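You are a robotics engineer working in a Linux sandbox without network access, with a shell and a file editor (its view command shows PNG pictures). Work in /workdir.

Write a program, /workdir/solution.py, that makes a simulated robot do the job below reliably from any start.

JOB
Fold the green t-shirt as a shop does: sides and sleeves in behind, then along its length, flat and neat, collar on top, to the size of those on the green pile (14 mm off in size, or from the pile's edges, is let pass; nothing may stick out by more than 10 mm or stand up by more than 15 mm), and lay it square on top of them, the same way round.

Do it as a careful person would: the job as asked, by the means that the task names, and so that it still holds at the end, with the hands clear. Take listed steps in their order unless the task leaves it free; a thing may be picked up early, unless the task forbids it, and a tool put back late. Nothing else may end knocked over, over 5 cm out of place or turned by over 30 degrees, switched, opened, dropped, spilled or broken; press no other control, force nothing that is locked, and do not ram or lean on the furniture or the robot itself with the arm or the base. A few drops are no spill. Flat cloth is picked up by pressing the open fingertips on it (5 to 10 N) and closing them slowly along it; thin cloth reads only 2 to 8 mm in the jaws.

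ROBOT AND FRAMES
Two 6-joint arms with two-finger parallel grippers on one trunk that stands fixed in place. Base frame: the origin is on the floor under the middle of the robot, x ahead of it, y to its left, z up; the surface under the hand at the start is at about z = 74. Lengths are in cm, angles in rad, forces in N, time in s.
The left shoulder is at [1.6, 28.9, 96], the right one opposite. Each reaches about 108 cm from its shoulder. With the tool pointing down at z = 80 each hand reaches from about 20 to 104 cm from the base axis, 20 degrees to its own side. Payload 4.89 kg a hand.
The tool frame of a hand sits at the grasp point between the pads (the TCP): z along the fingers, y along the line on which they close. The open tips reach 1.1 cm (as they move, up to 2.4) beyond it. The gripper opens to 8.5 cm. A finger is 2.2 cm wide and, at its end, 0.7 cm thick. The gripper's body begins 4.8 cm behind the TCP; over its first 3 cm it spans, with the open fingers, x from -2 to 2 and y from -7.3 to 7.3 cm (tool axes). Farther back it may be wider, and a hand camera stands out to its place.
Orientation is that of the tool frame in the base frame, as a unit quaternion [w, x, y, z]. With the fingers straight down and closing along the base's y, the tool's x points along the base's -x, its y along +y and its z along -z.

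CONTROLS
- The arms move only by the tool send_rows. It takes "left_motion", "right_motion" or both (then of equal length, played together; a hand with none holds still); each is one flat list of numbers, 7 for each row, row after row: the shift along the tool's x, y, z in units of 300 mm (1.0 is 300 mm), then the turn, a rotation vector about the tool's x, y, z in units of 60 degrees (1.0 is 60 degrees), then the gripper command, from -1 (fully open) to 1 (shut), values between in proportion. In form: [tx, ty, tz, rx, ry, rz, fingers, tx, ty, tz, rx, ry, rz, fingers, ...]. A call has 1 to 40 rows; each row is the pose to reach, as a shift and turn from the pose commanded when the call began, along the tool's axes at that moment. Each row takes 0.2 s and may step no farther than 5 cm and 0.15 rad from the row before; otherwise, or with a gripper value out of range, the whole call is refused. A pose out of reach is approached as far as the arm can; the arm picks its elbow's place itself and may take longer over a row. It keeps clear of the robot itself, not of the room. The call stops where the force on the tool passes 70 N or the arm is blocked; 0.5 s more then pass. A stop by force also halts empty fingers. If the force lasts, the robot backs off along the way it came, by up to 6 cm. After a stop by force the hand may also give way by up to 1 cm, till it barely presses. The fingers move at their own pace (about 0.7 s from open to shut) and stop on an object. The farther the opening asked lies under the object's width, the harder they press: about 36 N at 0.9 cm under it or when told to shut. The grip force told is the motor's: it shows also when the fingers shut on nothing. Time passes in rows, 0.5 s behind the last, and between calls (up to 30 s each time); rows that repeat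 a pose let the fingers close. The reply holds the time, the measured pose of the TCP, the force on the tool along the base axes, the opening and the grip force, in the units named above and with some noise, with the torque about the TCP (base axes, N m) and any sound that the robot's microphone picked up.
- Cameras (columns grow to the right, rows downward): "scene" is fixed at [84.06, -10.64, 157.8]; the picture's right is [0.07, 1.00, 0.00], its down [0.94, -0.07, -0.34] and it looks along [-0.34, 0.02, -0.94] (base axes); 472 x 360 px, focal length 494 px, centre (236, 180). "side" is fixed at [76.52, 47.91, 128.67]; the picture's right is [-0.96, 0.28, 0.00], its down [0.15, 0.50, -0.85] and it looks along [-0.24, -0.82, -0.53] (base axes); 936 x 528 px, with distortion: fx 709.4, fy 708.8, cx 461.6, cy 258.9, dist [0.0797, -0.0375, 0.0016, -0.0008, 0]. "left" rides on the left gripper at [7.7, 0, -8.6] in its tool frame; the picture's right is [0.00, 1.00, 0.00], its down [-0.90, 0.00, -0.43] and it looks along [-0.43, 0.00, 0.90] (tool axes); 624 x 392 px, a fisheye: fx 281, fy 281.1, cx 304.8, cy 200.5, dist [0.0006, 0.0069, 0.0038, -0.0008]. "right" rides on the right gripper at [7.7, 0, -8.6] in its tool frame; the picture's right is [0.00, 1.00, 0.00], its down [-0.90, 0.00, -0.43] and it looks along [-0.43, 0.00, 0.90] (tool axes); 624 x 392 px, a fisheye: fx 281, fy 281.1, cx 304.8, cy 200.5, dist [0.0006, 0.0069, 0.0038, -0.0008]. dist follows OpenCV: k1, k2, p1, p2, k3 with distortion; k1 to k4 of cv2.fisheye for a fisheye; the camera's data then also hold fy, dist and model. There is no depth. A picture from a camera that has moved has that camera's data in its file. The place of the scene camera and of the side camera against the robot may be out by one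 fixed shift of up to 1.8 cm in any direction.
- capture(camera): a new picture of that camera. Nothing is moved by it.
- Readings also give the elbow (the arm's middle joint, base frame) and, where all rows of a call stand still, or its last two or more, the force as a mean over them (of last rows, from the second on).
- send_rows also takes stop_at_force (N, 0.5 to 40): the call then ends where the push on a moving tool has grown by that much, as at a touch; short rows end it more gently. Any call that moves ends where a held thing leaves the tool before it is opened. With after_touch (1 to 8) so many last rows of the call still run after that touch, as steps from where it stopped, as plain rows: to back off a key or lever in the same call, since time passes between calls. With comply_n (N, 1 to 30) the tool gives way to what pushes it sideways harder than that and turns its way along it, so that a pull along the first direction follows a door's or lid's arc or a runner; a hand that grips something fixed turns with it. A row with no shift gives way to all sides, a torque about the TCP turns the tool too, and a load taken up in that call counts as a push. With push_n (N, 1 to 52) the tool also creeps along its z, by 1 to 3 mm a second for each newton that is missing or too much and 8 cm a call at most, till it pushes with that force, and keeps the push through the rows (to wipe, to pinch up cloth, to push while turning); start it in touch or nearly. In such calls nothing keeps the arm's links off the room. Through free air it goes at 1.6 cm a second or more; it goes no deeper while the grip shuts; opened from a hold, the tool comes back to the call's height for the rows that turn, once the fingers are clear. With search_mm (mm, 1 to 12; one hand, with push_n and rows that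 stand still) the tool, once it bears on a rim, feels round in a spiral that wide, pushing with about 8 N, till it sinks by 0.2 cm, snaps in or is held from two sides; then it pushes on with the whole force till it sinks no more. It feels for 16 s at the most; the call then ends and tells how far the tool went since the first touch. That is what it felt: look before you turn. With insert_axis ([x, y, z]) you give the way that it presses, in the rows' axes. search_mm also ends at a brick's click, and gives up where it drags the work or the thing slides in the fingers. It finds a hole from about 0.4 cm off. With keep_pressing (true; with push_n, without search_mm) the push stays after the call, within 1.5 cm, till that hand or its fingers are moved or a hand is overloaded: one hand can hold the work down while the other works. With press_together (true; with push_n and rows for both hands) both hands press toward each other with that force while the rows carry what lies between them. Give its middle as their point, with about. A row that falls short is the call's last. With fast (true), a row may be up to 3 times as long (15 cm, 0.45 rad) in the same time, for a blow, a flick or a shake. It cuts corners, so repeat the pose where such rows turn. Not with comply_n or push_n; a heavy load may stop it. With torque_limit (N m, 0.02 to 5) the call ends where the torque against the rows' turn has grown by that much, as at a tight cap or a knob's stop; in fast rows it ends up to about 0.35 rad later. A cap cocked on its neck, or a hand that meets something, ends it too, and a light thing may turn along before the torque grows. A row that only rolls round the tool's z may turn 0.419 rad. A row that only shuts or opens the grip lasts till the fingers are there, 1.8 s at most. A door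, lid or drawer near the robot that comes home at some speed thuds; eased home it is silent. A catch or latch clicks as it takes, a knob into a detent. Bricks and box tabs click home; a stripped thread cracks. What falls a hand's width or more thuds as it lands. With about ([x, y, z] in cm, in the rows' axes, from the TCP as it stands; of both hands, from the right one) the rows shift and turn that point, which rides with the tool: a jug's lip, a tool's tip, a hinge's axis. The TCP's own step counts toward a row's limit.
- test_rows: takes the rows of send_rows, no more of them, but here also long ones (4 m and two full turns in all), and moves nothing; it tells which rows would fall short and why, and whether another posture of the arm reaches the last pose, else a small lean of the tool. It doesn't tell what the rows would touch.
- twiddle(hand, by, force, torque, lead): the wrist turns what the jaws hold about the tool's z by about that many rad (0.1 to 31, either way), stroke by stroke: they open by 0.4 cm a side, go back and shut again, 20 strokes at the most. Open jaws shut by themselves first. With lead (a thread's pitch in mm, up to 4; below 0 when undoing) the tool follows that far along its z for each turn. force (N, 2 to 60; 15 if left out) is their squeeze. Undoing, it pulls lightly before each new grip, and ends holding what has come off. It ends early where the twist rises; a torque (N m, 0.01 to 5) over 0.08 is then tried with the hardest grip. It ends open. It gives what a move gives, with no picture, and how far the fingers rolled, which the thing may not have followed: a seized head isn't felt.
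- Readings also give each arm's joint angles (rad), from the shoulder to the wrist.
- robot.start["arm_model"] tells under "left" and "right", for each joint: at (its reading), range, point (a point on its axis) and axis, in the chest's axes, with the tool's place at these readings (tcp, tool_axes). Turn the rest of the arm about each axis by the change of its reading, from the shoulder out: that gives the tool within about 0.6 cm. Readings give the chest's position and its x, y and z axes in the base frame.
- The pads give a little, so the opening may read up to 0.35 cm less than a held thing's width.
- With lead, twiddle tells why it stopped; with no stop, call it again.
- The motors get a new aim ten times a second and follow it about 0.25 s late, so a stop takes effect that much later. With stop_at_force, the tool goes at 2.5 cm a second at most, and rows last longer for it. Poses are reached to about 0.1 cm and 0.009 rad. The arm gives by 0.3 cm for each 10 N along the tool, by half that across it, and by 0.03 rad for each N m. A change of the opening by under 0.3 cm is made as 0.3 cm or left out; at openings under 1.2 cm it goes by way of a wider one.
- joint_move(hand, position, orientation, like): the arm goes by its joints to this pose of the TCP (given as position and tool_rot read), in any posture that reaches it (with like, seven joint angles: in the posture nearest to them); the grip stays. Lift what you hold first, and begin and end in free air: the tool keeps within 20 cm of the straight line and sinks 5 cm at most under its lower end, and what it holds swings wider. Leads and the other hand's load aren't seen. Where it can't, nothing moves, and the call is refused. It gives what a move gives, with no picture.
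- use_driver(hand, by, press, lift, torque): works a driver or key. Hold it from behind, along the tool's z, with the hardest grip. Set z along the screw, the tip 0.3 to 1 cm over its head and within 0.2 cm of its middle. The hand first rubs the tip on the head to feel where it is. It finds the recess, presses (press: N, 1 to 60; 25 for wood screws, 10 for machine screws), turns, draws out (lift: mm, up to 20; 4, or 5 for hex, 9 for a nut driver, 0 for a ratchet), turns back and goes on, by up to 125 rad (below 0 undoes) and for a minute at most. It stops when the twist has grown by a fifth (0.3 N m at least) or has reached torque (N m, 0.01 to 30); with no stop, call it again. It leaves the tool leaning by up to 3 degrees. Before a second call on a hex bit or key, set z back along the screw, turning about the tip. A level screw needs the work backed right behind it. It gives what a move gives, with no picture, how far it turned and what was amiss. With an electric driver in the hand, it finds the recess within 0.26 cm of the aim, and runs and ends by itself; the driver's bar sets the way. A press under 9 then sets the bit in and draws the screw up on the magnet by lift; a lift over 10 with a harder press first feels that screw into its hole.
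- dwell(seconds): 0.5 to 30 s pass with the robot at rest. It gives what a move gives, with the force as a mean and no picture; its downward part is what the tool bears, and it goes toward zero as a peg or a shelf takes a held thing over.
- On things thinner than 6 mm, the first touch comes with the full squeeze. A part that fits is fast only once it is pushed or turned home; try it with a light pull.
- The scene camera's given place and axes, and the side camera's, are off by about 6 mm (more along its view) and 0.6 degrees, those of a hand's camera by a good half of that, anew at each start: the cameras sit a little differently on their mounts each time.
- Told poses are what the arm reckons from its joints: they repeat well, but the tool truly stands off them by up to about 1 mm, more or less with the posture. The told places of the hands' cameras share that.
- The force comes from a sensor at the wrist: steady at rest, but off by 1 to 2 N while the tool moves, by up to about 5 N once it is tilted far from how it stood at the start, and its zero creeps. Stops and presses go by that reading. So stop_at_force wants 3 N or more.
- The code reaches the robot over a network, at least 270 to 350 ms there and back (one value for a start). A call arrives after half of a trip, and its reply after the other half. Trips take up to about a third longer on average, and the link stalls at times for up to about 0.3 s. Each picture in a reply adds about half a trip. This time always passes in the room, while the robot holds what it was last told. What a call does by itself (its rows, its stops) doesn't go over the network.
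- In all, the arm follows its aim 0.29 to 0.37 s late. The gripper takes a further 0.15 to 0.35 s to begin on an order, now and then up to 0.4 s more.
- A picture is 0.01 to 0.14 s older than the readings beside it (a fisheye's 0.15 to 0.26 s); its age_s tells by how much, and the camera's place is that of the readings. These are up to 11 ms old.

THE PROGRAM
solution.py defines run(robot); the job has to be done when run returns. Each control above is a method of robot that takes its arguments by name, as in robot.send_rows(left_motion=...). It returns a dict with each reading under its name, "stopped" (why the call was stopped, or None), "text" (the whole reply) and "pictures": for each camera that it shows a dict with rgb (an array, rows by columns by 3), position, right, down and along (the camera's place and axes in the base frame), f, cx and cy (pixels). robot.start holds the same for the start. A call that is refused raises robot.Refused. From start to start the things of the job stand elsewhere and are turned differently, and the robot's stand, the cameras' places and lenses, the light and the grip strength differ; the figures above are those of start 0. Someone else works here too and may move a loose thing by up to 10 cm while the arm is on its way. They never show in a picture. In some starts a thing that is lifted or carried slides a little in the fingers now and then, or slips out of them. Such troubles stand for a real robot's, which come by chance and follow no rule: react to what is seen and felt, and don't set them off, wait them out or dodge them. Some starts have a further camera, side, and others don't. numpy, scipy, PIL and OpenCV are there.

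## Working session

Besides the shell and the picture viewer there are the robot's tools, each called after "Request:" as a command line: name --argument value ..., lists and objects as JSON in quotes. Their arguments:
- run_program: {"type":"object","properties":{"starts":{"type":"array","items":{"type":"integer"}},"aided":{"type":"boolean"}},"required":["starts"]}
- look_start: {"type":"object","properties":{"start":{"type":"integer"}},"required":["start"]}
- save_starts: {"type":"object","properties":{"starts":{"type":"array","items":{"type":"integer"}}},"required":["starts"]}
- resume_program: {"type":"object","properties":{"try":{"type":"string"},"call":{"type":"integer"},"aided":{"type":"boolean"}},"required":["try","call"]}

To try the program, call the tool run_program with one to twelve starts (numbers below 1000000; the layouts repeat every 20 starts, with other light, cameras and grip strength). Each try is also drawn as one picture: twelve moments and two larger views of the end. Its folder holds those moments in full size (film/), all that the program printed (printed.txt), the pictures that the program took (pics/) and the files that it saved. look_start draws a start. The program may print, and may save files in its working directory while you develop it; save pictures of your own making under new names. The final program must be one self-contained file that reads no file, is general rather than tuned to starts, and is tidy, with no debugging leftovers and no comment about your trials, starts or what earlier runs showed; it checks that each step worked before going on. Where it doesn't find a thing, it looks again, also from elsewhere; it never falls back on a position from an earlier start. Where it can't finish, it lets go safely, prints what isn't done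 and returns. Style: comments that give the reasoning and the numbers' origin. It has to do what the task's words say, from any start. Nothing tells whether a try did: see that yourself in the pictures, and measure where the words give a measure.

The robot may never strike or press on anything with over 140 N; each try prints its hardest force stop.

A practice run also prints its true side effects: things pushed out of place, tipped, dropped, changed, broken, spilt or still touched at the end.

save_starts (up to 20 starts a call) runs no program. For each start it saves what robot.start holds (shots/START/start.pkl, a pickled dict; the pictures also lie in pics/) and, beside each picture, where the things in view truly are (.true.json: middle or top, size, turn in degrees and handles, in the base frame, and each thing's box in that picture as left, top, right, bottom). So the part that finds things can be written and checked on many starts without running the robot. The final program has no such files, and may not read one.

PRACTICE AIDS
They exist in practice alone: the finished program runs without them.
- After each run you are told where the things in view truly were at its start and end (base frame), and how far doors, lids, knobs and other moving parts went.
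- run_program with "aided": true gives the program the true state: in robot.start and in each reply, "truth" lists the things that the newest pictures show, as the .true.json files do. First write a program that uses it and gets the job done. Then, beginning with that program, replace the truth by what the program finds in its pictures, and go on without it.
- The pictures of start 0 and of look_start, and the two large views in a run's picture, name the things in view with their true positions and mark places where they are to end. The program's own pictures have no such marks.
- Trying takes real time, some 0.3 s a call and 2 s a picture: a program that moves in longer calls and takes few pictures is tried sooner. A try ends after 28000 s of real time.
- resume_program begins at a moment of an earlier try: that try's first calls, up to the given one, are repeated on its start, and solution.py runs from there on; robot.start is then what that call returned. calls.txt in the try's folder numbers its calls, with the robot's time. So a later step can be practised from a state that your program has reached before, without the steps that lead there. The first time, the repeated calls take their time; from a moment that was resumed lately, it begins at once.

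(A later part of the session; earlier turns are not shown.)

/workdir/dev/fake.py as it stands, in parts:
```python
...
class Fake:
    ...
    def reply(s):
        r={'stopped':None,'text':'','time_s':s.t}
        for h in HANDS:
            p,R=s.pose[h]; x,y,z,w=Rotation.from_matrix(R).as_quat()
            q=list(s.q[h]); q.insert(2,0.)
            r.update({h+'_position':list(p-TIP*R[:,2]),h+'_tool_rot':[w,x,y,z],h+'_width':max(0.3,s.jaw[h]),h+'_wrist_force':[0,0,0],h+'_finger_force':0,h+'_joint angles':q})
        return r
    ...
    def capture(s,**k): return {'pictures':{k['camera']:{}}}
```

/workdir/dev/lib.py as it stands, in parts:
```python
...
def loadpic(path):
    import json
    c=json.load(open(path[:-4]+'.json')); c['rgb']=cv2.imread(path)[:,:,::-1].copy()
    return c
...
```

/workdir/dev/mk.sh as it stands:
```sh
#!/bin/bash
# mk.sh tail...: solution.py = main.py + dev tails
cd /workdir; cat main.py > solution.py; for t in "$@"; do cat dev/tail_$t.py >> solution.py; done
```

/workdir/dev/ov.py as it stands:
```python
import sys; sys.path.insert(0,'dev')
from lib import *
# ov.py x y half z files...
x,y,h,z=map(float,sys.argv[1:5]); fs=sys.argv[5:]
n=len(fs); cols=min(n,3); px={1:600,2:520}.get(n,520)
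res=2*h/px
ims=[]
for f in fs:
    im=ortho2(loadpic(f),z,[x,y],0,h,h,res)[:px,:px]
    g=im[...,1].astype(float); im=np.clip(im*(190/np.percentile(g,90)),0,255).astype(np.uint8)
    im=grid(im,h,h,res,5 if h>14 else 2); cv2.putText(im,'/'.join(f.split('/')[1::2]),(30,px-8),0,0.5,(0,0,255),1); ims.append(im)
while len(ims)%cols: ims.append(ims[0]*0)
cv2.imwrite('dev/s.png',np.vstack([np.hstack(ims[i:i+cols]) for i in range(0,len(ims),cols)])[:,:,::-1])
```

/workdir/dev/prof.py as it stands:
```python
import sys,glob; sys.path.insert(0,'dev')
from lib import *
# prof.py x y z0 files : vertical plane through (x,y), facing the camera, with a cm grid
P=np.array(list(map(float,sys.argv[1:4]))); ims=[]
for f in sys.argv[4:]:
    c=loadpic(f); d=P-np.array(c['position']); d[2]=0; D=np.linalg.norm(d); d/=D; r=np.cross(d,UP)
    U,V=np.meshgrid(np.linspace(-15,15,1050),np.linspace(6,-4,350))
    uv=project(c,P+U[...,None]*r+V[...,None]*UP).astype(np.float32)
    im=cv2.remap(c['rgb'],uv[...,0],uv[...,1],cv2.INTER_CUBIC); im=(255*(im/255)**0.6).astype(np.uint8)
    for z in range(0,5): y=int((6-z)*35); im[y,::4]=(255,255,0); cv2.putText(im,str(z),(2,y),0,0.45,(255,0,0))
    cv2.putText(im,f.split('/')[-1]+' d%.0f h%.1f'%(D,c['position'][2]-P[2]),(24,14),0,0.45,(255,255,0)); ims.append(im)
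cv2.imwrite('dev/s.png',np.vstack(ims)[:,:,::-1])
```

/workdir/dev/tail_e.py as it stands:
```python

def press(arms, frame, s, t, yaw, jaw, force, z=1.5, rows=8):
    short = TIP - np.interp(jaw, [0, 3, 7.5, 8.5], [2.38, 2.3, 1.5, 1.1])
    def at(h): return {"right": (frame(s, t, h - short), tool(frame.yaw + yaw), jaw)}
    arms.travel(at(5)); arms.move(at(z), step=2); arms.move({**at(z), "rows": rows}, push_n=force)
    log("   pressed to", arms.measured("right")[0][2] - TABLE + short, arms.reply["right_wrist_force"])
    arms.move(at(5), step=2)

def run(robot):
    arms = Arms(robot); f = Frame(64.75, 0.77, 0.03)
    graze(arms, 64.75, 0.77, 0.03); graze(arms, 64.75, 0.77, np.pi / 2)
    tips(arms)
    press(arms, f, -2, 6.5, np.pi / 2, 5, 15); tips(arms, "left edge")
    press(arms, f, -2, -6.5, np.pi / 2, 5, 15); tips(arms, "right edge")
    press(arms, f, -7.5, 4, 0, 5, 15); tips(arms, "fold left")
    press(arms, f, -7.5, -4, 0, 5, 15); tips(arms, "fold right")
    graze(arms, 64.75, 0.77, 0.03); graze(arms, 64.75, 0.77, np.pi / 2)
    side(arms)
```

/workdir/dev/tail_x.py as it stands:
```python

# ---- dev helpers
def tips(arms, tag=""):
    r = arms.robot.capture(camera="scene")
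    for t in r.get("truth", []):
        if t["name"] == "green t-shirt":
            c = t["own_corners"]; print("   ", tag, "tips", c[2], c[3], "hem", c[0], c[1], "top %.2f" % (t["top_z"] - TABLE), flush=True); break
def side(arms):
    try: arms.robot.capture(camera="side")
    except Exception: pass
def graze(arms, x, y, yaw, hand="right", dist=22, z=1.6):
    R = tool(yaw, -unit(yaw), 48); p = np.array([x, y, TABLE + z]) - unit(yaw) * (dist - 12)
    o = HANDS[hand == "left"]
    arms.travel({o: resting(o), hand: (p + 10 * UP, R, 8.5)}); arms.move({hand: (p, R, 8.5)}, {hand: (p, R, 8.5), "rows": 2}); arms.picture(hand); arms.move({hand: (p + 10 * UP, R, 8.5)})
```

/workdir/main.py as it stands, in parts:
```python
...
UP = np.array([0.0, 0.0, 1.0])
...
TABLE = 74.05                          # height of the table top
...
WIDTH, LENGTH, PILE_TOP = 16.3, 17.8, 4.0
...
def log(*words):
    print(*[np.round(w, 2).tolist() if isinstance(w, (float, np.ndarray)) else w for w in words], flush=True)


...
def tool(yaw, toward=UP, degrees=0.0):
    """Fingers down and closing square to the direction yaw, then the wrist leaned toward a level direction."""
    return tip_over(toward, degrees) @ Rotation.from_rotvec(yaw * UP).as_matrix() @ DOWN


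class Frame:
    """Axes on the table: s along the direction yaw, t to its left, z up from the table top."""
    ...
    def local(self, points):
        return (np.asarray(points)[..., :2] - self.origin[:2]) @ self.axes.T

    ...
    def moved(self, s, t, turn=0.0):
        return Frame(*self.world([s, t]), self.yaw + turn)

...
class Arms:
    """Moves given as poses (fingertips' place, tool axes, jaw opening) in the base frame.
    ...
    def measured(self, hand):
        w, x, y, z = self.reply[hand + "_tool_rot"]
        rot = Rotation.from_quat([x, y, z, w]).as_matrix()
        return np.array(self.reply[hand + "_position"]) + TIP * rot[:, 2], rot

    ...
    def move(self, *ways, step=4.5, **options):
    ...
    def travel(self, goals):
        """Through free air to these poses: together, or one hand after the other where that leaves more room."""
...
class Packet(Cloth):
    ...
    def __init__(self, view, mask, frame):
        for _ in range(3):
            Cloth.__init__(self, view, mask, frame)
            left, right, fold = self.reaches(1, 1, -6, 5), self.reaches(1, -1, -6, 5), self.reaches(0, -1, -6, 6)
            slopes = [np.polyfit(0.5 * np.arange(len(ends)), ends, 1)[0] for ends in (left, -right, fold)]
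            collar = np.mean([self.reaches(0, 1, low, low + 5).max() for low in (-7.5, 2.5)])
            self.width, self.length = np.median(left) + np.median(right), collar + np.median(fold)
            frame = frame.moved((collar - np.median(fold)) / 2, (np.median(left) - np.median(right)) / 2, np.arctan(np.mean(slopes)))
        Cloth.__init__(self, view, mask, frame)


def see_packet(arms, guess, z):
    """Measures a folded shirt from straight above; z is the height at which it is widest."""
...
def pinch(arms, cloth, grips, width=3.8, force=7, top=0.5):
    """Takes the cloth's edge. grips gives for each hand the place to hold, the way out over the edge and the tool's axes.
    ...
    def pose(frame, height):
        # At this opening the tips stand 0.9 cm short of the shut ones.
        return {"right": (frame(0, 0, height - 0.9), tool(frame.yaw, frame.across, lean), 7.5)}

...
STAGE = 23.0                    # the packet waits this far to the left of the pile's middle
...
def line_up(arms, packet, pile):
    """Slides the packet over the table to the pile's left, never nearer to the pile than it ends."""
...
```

```bash
cd /workdir; tail -5 runs/038_start10/calls.txt; python3 - <<'P'
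s=open('/workdir/dev/tail_e.py').read()
s=s.replace("""    arms.move(at(5), step=2)

""","""    for _ in range(3):
        try: arms.move(at(5), step=2); break
        except Trouble as e: print("   ", str(e)[:60])

""")
s=s.replace("    graze(arms, 64.75, 0.77, 0.03); graze(arms, 64.75, 0.77, np.pi / 2)\n    tips(arms)\n","""    tips(arms); arms.pose["right"] = (*arms.pose["right"][:2], 5)
    arms.move({"right": (arms.pose["right"][0] + 2 * UP, *arms.pose["right"][1:])}); tips(arms, "left edge")
""").replace("""    press(arms, f, -2, 6.5, np.pi / 2, 5, 15); tips(arms, "left edge")\n""","")
open('/workdir/dev/tail_e.py','w').write(s)
P
dev/mk.sh truth x e; python3 dev/prof.py 64.75 0.77 74.05 $(ls runs/038_start10/pics/*right.png | head -2)
```

```text
86 156.6 s capture
87 158.9 s send_rows
88 160.2 s send_rows
89 162.8 s send_rows
90 164.2 s send_rows
```

View /workdir/dev/s.png

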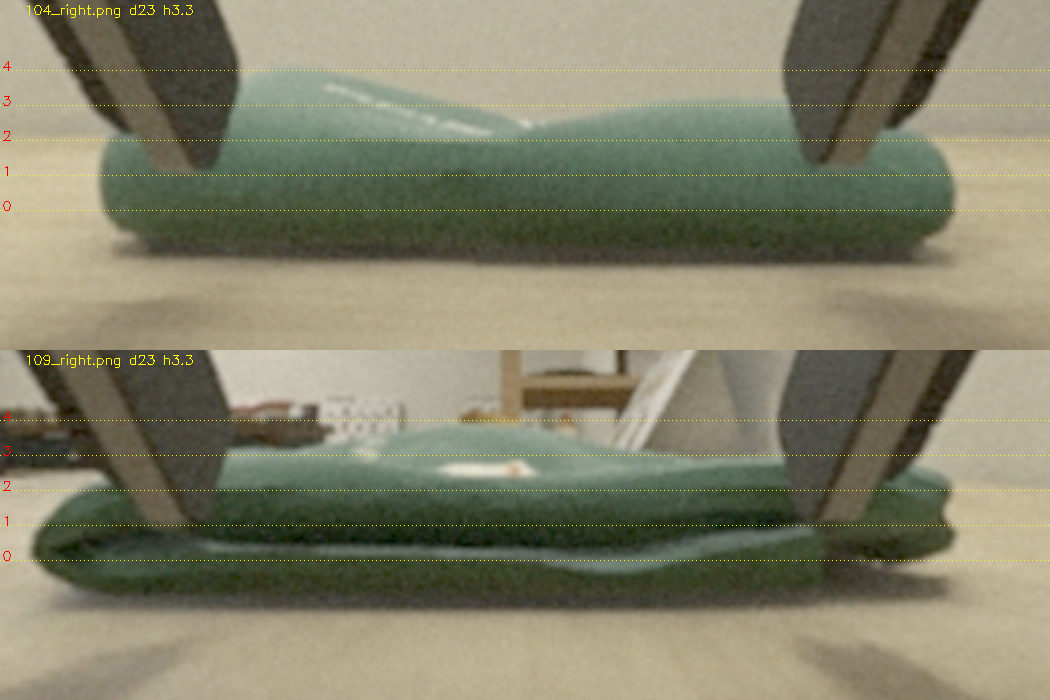

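Request:
resume_program --try "runs/038_start10" --call 90 --aided true

```text
start 10: the program ran to its end; ended at 206 s after 29 calls; force stops 0; side effects: none; picture: runs/039_start10/film.png
truly, at the start (base frame, cm): green t-shirt middle [58.3, -1.8, 74.2], its own corners (two of the hem, then the upper outer ends) [[39.4, 10.8, 74.2], [40.7, -16.1, 74.4], [68.0, -22.3, 74.3], [66.0, 19.5, 74.3]], the middle of its top edge [74.3, -1.0, 74.2], 100% lying open; duster middle [61.2, 38.0, 75.8], its own corners [[58.7, 49.2, 74.5], [60.5, 39.5, 74.1], [70.2, 29.5, 74.8], [55.1, 40.9, 74.3]], 25% lying open; folded green t-shirt middle [67.9, -34.1, 77.0], turned -85.0 degrees; folded green t-shirt middle [67.7, -33.6, 75.0], turned -88.0 degrees
truly, at the end (base frame, cm): green t-shirt middle [64.0, 0.5, 75.1], its own corners (two of the hem, then the upper outer ends) [[70.2, 3.7, 74.9], [70.2, -3.0, 74.9], [65.9, 4.4, 75.3], [68.2, -2.1, 75.0]], the middle of its top edge [73.4, -0.2, 74.2], 30% lying open; folded green t-shirt middle [67.9, -34.1, 77.0], turned -85.0 degrees; folded green t-shirt middle [67.7, -33.6, 75.0], turned -88.0 degrees; duster middle [61.2, 38.0, 75.8], its own corners [[58.7, 49.2, 74.5], [60.5, 39.5, 74.1], [70.2, 29.5, 74.8], [55.1, 40.9, 74.3]], 25% lying open
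     tips [65.9, 4.5, 75.3] [68.3, -2.0, 75.0] hem [70.2, 3.7, 74.9] [70.2, -3.0, 74.9] top 2.85
    left edge tips [65.9, 4.5, 75.3] [68.3, -2.0, 75.0] hem [70.2, 3.7, 74.9] [70.2, -3.0, 74.9] top 2.85
   pressed to 0.76 [-1.6, -0.9, 15.5]
    right edge tips [65.9, 4.4, 75.3] [68.3, -2.1, 75.0] hem [70.2, 3.7, 74.9] [70.2, -3.0, 74.9] top 2.85
   pressed to 0.5 [-1.1, 2.1, 13.5]
    stopped in row 3 (right hand): the held thing left the tool;
    fold left tips [65.9, 4.4, 75.3] [68.2, -2.1, 75.0] hem [70.2, 3.7, 74.9] [70.2, -3.0, 74.9] top 2.85
   pressed to 0.57 [-1.3, -3.2, 14.6]
    stopped in row 3 (right hand): the held thing left the tool;
    fold right tips [65.9, 4.4, 75.3] [68.2, -2.1, 75.0] hem [70.2, 3.7, 74.9] [70.2, -3.0, 74.9] top 2.85
```

```bash
cd /workdir
python3 dev/prof.py 64.75 0.77 74.05 $(ls runs/039_start10/pics/*right.png | tail -2); cp dev/s.png dev/s1.png; python3 dev/zs.py 1 560 12 side 64,0,76; python3 -c "
import cv2,numpy as np
a=cv2.imread('dev/s1.png');b=cv2.imread('dev/s.png')[-560:]
cv2.imwrite('dev/s.png',np.hstack([cv2.resize(a,(840,560)),b]))"
```

```text
(no output)
```

View /workdir/dev/s.png

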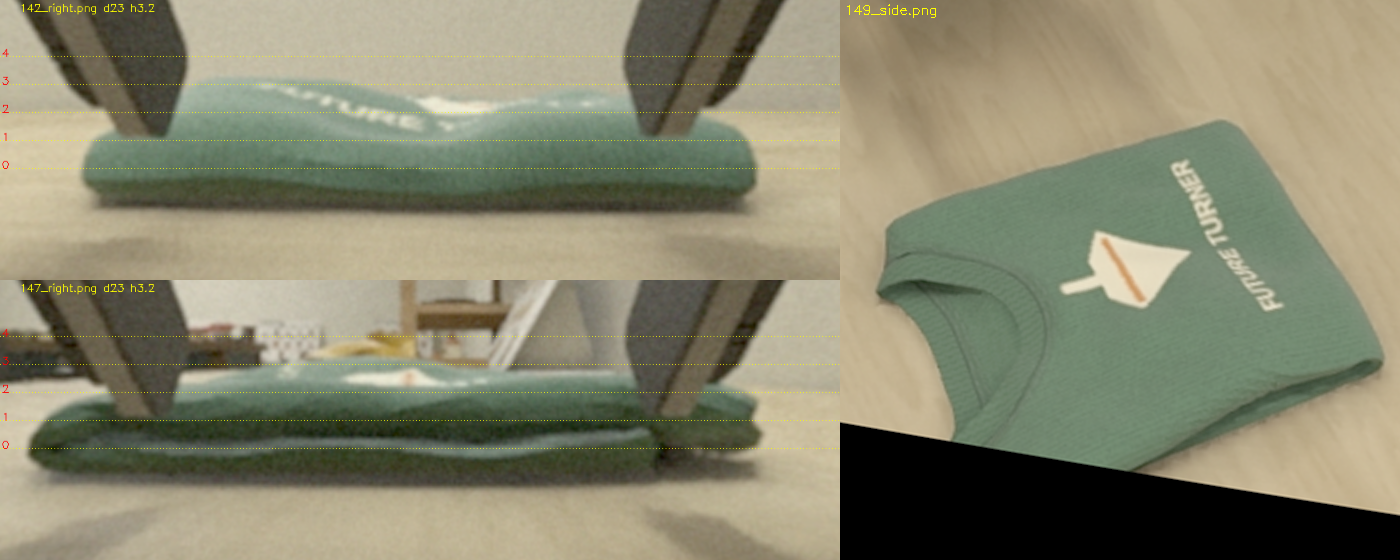

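```bash
cd /workdir; python3 - <<'P'
s=open('/workdir/dev/tail_x.py').read()
s=s.replace("""top %.2f" % (t["top_z"] - TABLE), flush=True); break""","""top %.2f" % (t["top_z"] - TABLE), flush=True); break
def slab(arms, tag=""):
    r = arms.robot.capture(camera="right"); seen = set()
    for t in r.get("truth", []):
        if t["name"].startswith("folded") and t["centre"][2] > 76 and not seen: seen.add(1); print("   ", tag, "slab", t["centre"], t.get("yaw_deg", t.get("yaw")), arms.reply["right_wrist_force"], flush=True)""")
open('/workdir/dev/tail_x.py','w').write(s)
P
python3 -c "
import json;print(json.load(open('shots/10/pics/000_side.true.json')))" 2>/dev/null | cut -c1-1500 || ls shots/10 shots/10/pics
cat > dev/tail_e.py <<'E'

def pat(arms, frame, spots, z=0.0):
    def at(s, t, h, rows=1): return {"right": (frame(s, t, z + h - 0.9), tool(frame.yaw + np.pi / 2), 7.5), "rows": rows}
    arms.travel({"right": at(*spots[0], 6)["right"]})
    for s, t in spots:
        arms.move(at(s, t, 4.5), at(s, t, 4.5), at(s, t, 0.3, 2), at(s, t, 0.3, 2))
        log("   pat", arms.measured("right")[0][2] - TABLE + 0.9, arms.reply["right_wrist_force"])
        try: arms.move(at(s, t, 4.5))
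        except Trouble as e: print("   ", str(e)[:60]); arms.move(at(s, t, 4.5))

def draw_onto_pile(arms, packet, pile):
    def at(t, z, lean, jaw=0.0):
        return {"right": (pile(along, t, z), tool(pile.yaw, pile.across, lean), jaw)}
    along, hold = -0.4, 2.9 - packet.width / 2
    pinch(arms, packet, {"right": (packet.frame(along, hold), -packet.frame.across, tool(packet.frame.yaw))}, 4.0, 6, 1.0)
    t = pile.local(arms.pose["right"][0])[1]
    arms.move(at(t - 1.5, 4, 0), at(t - 4.5, 8, 3), at(9, 10, 8), step=1.5); side(arms); slab(arms, "a")
    arms.move(at(2, 10, 18), step=1.5); side(arms); slab(arms, "b")
    arms.move(at(hold + 3, 10, 24), step=1.5); side(arms); slab(arms, "c")
    end = hold - 0.9
    arms.move(at(end + 0.4, PILE_TOP + 3, 28), at(end, PILE_TOP + 1.2, 28), step=1); side(arms); slab(arms, "d")
    arms.move({**at(end - 1, PILE_TOP + 2, 28, 4), "rows": 4}, {**at(end - 1, PILE_TOP + 2, 28, 4), "rows": 2},
              at(end - 1.3, PILE_TOP + 6, 28, 4), at(end + 4, PILE_TOP + 14, 28, 4), step=2.5); slab(arms, "e")

def run(robot):
    arms = Arms(robot); f = Frame(64.75, 0.77, 0.03); pile = Frame(67.9, -34.1, np.radians(5))
    pat(arms, f, [(-3, 6), (-0.3, 6), (2.4, 6), (2.4, -6), (-0.3, -6), (-3, -6), (-3.3, 0)]); tips(arms)
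    packet = see_packet(arms, f, 1.5)
    line_up(arms, packet, pile)
    packet = see_packet(arms, pile.moved(0, STAGE), 1.5)
    draw_onto_pile(arms, packet, pile)
    packet = see_packet(arms, pile, PILE_TOP + 1.5)
E
dev/mk.sh truth x e
```

```text
{'time_s': 0.0, 'things': [{'name': 'green t-shirt', 'centre': [58.3, -1.8, 74.2], 'corners': [[40.7, -16.1, 74.4], [68.0, -22.3, 74.3], [66.0, 19.5, 74.3], [39.4, 10.8, 74.2]], 'top_z': 74.9, 'own_corners': [[39.4, 10.8, 74.2], [40.7, -16.1, 74.4], [68.0, -22.3, 74.3], [66.0, 19.5, 74.3]], 'lies_open': 1.0, 'neck': [74.3, -1.0, 74.2], 'box': [244, 276, 624, 532]}, {'name': 'duster', 'centre': [61.2, 38.0, 75.8], 'corners': [[59.0, 28.5, 77.0], [70.2, 29.5, 74.8], [62.1, 48.6, 74.2], [58.7, 49.2, 74.5]], 'top_z': 79.5, 'own_corners': [[58.7, 49.2, 74.5], [60.5, 39.5, 74.1], [70.2, 29.5, 74.8], [55.1, 40.9, 74.3]], 'lies_open': 0.25}, {'name': 'folded green t-shirt', 'centre': [67.9, -34.1, 77.0], 'size': [16.3, 17.8, 2.0], 'yaw': -85.0, 'tilt': 0, 'foot_top_z': [76.0, 78.0], 'box': [140, 215, 301, 320]}, {'name': 'folded green t-shirt', 'centre': [67.7, -33.6, 75.0], 'size': [16.3, 17.8, 2.0], 'yaw': -88.0, 'tilt': 0, 'foot_top_z': [73.8, 76.2], 'box': [151, 263, 310, 333]}]}
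```

Request:
resume_program --try "runs/037_start10" --call 77 --aided true

```text
start 10: the program ran to its end; ended at 232 s after 58 calls; force stops 0; side effects: none; picture: runs/040_start10/film.png
truly, at the start (base frame, cm): green t-shirt middle [58.3, -1.8, 74.2], its own corners (two of the hem, then the upper outer ends) [[39.4, 10.8, 74.2], [40.7, -16.1, 74.4], [68.0, -22.3, 74.3], [66.0, 19.5, 74.3]], the middle of its top edge [74.3, -1.0, 74.2], 100% lying open; duster middle [61.2, 38.0, 75.8], its own corners [[58.7, 49.2, 74.5], [60.5, 39.5, 74.1], [70.2, 29.5, 74.8], [55.1, 40.9, 74.3]], 25% lying open; folded green t-shirt middle [67.9, -34.1, 77.0], turned -85.0 degrees; folded green t-shirt middle [67.7, -33.6, 75.0], turned -88.0 degrees
truly, at the end (base frame, cm): green t-shirt middle [67.0, -34.7, 79.2], its own corners (two of the hem, then the upper outer ends) [[72.5, -30.1, 78.9], [73.6, -38.0, 78.9], [68.9, -31.1, 79.2], [71.4, -36.2, 78.6]], the middle of its top edge [76.6, -34.9, 78.2], 31% lying open; folded green t-shirt middle [68.0, -35.0, 77.0], turned -84.0 degrees; folded green t-shirt middle [67.7, -33.7, 75.0], turned -88.0 degrees; duster middle [61.2, 38.0, 75.8], its own corners [[58.7, 49.2, 74.5], [60.5, 39.5, 74.1], [70.2, 29.5, 74.8], [55.1, 40.9, 74.3]], 25% lying open
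   pat 0.64 [-0.5, -0.6, 8.4]
    stopped in row 1 (right hand): the held thing left the tool;
   pat 0.65 [-1.1, -1.2, 9.2]
    stopped in row 1 (right hand): the held thing left the tool;
   pat 0.59 [-0.8, -0.7, 6.4]
   pat 0.59 [-1.2, -0.4, 7.6]
    stopped in row 1 (right hand): the held thing left the tool;
   pat 0.66 [-0.6, -0.9, 8.4]
    stopped in row 1 (right hand): the held thing left the tool;
   pat 0.66 [-1.4, -0.8, 8.9]
    stopped in row 1 (right hand): the held thing left the tool;
   pat 0.54 [-0.1, -0.4, 5.6]
     tips [66.0, 4.6, 75.3] [68.3, -2.1, 75.0] hem [70.2, 3.7, 74.9] [70.2, -3.0, 74.9] top 2.55
  packet (64.76, 0.72, 1.6 deg) template (64.88, 0.70, 0.8 deg) size 15.96 18.36
    T [64.1, 0.5, 75.1] top 76.6 tips [[66.0, 4.6, 75.3], [68.3, -2.1, 75.0]] neck [73.6, 0.0, 74.2]
  packet (65.95, -11.15, 4.4 deg) template (66.10, -11.15, 3.7 deg) size 16.06 18.39
    T [65.3, -11.4, 75.0] top 76.7 tips [[67.2, -7.4, 75.3], [69.6, -13.8, 75.0]] neck [74.8, -11.4, 74.2]
  moved? 12.81 0.0 of 221.48
  held 0.48
    a slab [67.9, -34.1, 77.0] -85.0 [-0.3, 0.0, -0.5]
    b slab [67.9, -34.1, 77.0] -85.0 [1.0, 0.6, 0.4]
    c slab [68.0, -35.0, 77.0] -84.0 [0.7, 0.7, 0.0]
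    d slab [68.0, -35.0, 77.0] -84.0 [1.1, 0.3, 2.3]
    e slab [68.0, -35.0, 77.0] -84.0 [0.4, 0.1, 0.0]
  packet (67.70, -34.13, 7.3 deg) template (67.79, -34.19, 6.8 deg) size 16.01 18.2
    T [67.0, -34.7, 79.2] top 81.6 tips [[68.9, -31.1, 79.2], [71.4, -36.2, 78.6]] neck [76.6, -34.9, 78.2]
```

```bash
cd /workdir; python3 - <<'P'
import subprocess,cv2,numpy as np,glob
r=lambda c:(subprocess.run(c,shell=True),cv2.imread('dev/s.png'))[1]
D='runs/040_start10/pics/'
sd=[f.split('/')[-1] for f in sorted(glob.glob(D+'*side.png'))]; rt=sorted(glob.glob(D+'*right.png'))
a=[cv2.resize(r(f'python3 dev/zs.py 1 400 {h} {f} {p}'),(400,400)) for f,h,p in zip(sd[-6:],[12,16,15,14,13,12],['66,-11,76','66,-22,79','67,-28,80','67,-32,80','67,-34,80','67,-34,80'])]
a.append(cv2.resize(r(f'python3 dev/ov.py 67.9 -34.1 13 79.5 {rt[-1]}'),(400,400)))
a.append(cv2.resize(r(f'python3 dev/ov.py 66 -11.1 13 75.5 {rt[-8]}'),(400,400)))
cv2.imwrite('dev/s.png',np.vstack([np.hstack(a[:4]),np.hstack(a[4:])]))
P
```

```text
(no output)
```

View /workdir/dev/s.png

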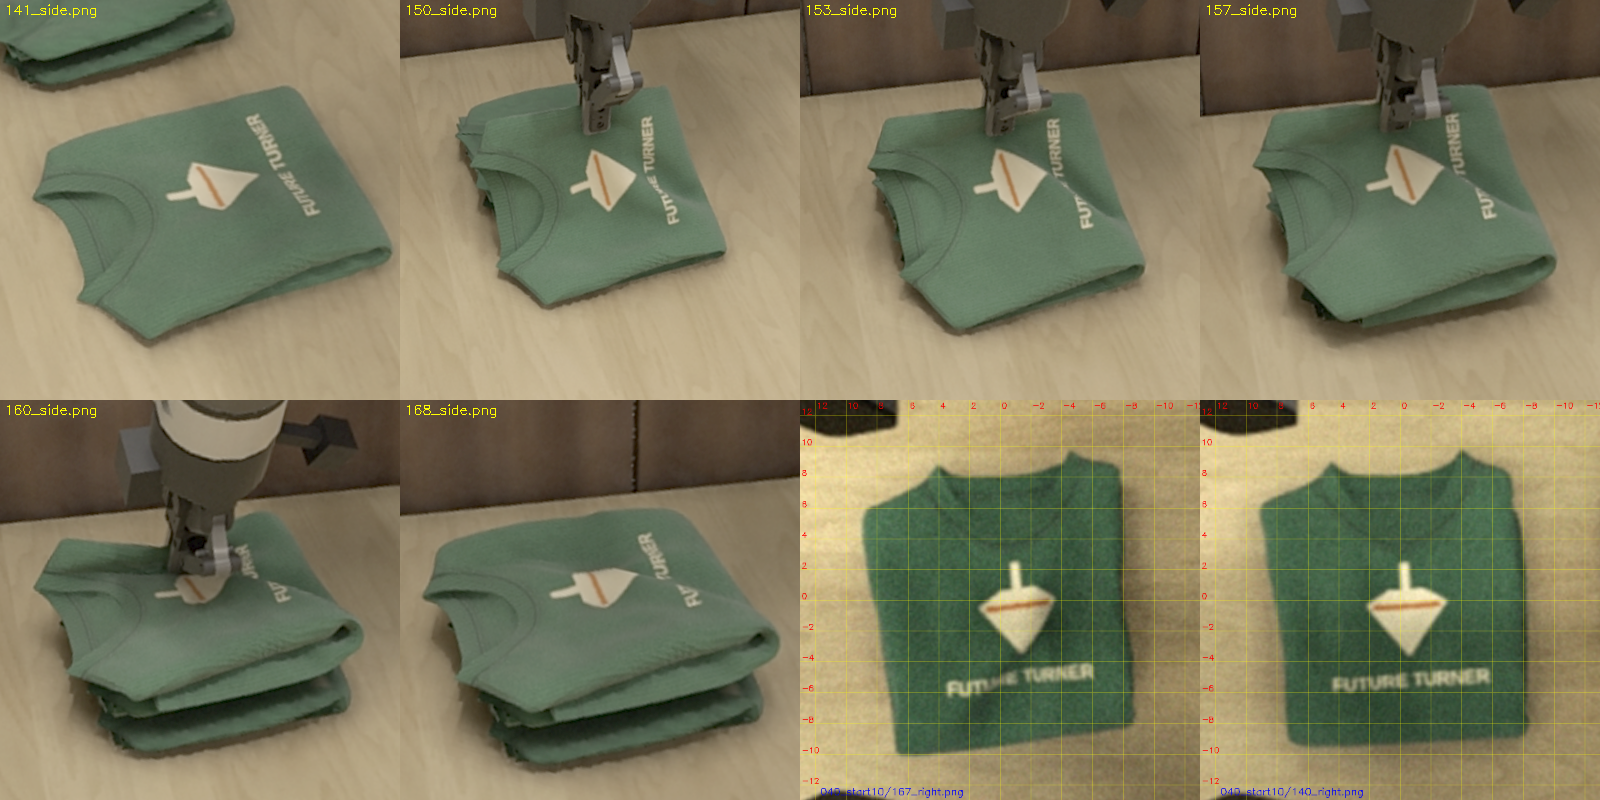

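```bash
cd /workdir
sed -n 108,135p runs/040_start10/calls.txt | tr '\n' ';'
cat > dev/tail_e.py <<'E'

def pat(arms, frame, spots, z=0.0, lean=0):
    def at(s, t, h, rows=1): return {"right": (frame(s, t, z + h - 0.9 * np.cos(np.radians(lean)) + 1.1 * np.sin(np.radians(lean))), tool(frame.yaw + np.pi / 2, frame.across, lean), 7.5), "rows": rows}
    arms.travel({"right": at(*spots[0], 6)["right"]})
    for s, t in spots:
        arms.move(at(s, t, 4.5), at(s, t, 4.5), at(s, t, 0.3, 2), at(s, t, 0.3, 2))
        log("   pat", arms.reply["right_wrist_force"])
        try: arms.move(at(s, t, 4.5))
        except Trouble as e: arms.move(at(s, t, 4.5))

def run(robot):
    arms = Arms(robot); pile = Frame(67.9, -34.1, np.radians(5))
    arms.pose["right"] = (arms.pose["right"][0] - 0.3 * UP, arms.pose["right"][1], 0.0)
    def at(t, z, lean, jaw=0.0):
        return {"right": (pile(along, t, z), tool(pile.yaw, pile.across, lean), jaw)}
    along, hold = -0.4, 2.9 - 8.03
    t = pile.local(arms.pose["right"][0])[1]
    arms.move(at(t - 1.5, 4, 0), at(t - 4.5, 8, 0), at(9, 11, 0), at(5, 13, 5), step=1.5); side(arms); slab(arms, "a")
    arms.move(at(1.2, 14.7, 10), step=1.5); side(arms); slab(arms, "b")
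    arms.move(at(-1.2, 13.6, 16), at(hold + 1.5, 10.5, 24), step=1.5); side(arms); slab(arms, "c")
    end = hold - 0.7
    arms.move(at(end + 0.4, PILE_TOP + 3, 28), at(end, PILE_TOP + 1.2, 28), step=1); side(arms); slab(arms, "d")
    arms.move({**at(end - 1, PILE_TOP + 2, 28, 4), "rows": 4}, {**at(end - 1, PILE_TOP + 2, 28, 4), "rows": 2},
              at(end - 1.3, PILE_TOP + 6, 28, 4), at(end + 4, PILE_TOP + 14, 28, 4), step=2.5); slab(arms, "e")
    packet = see_packet(arms, pile, PILE_TOP + 1.5)
    pat(arms, pile, [(-3, 6), (1, 6), (1, -6), (-3, -6), (-3, 0)], 3.95, 25); slab(arms)
    packet = see_packet(arms, pile, PILE_TOP + 1.5)
E
dev/mk.sh truth x e
```

```text
108 195.1 s send_rows;109 196.6 s send_rows;110 196.9 s capture;111 197.4 s capture;112 201.0 s send_rows;113 202.3 s send_rows;114 202.6 s capture;115 204.3 s send_rows;116 206.7 s send_rows;117 209.6 s send_rows;118 212.8 s send_rows;119 213.1 s capture;120 213.6 s capture;121 215.7 s send_rows;122 216.0 s capture;123 216.4 s capture;124 218.1 s send_rows;125 218.5 s capture;126 219.0 s capture;127 221.5 s send_rows;128 221.8 s capture;129 222.3 s capture;130 225.8 s send_rows;131 226.1 s capture;132 229.5 s send_rows;133 230.8 s send_rows;134 231.2 s capture;135 231.7 s capture;
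```

Request:
resume_program --try "runs/040_start10" --call 117 --aided true

```text
start 10: the program ran to its end; ended at 256 s after 34 calls; force stops 0; side effects: none; picture: runs/041_start10/film.png
truly, at the start (base frame, cm): green t-shirt middle [58.3, -1.8, 74.2], its own corners (two of the hem, then the upper outer ends) [[39.4, 10.8, 74.2], [40.7, -16.1, 74.4], [68.0, -22.3, 74.3], [66.0, 19.5, 74.3]], the middle of its top edge [74.3, -1.0, 74.2], 100% lying open; duster middle [61.2, 38.0, 75.8], its own corners [[58.7, 49.2, 74.5], [60.5, 39.5, 74.1], [70.2, 29.5, 74.8], [55.1, 40.9, 74.3]], 25% lying open; folded green t-shirt middle [67.9, -34.1, 77.0], turned -85.0 degrees; folded green t-shirt middle [67.7, -33.6, 75.0], turned -88.0 degrees
truly, at the end (base frame, cm): green t-shirt middle [66.7, -34.5, 79.1], its own corners (two of the hem, then the upper outer ends) [[72.0, -29.8, 78.9], [73.5, -37.8, 78.8], [68.7, -30.9, 79.2], [71.1, -35.9, 78.7]], the middle of its top edge [76.3, -34.1, 78.2], 32% lying open; folded green t-shirt middle [67.9, -34.1, 77.0], turned -85.0 degrees; folded green t-shirt middle [67.7, -33.6, 75.0], turned -88.0 degrees; duster middle [61.2, 38.0, 75.8], its own corners [[58.7, 49.2, 74.5], [60.5, 39.5, 74.1], [70.2, 29.5, 74.8], [55.1, 40.9, 74.3]], 25% lying open
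    a slab [67.9, -34.1, 77.0] -85.0 [-0.2, 0.5, 0.0]
    b slab [67.9, -34.1, 77.0] -85.0 [1.2, 0.1, -0.3]
    c slab [67.9, -34.1, 77.0] -85.0 [0.5, 1.0, 0.3]
    d slab [67.9, -34.1, 77.0] -85.0 [1.0, 0.2, 2.6]
    e slab [67.9, -34.1, 77.0] -85.0 [0.9, 0.5, -0.2]
  packet (67.35, -33.91, 9.4 deg) template (67.62, -34.05, 7.6 deg) size 16.05 18.27
    T [66.8, -34.5, 79.2] top 81.5 tips [[68.7, -30.9, 79.2], [71.1, -35.9, 78.7]] neck [76.2, -34.5, 78.2]
   pat [0.9, 1.5, 5.7]
   pat [0.6, 1.0, 5.0]
   pat [0.3, -1.8, 9.1]
   pat [0.7, -1.6, 9.0]
   pat [0.9, 0.3, 6.5]
     slab [67.9, -34.1, 77.0] -85.0 [0.4, 0.2, 0.1]
  packet (67.32, -34.03, 10.0 deg) template (67.63, -34.08, 6.4 deg) size 16.34 18.37
    T [66.7, -34.5, 79.1] top 81.1 tips [[68.7, -30.9, 79.2], [71.1, -35.9, 78.7]] neck [76.3, -34.1, 78.2]
```

```bash
cd /workdir; cat > dev/tr.py <<'P'
# tr.py n x y: last n side views + last two straight-down views of the last run
import subprocess,cv2,numpy as np,glob,sys,os
sys.path.insert(0,'dev')
from lib import loadpic
r=lambda c:(subprocess.run(c,shell=True),cv2.imread('dev/s.png'))[1]
D=sorted(glob.glob('runs/'+os.environ.get('R','')+'*'))[-1]+'/pics/'; n=int(sys.argv[1]); x,y=sys.argv[2:4]
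sd=[f.split('/')[-1] for f in sorted(glob.glob(D+'*side.png'))]; rt=[f for f in sorted(glob.glob(D+'*right.png')) if loadpic(f)['along'][2]<-0.99]
a=[cv2.resize(r(f'python3 dev/zs.py 1 400 14 {f} {x},{float(y)+2},80.5'),(400,400)) for f in sd[-n:]]
a+=[cv2.resize(r(f'python3 dev/ov.py {x} {y} 13 79.5 {f}'),(400,400)) for f in rt[-2:]]
while len(a)%4: a.append(a[0]*0)
cv2.imwrite('dev/s.png',np.vstack([np.hstack(a[i:i+4]) for i in range(0,len(a),4)]))
P
python3 dev/tr.py 6 67.9 -34.1
```

```text
(no output)
```

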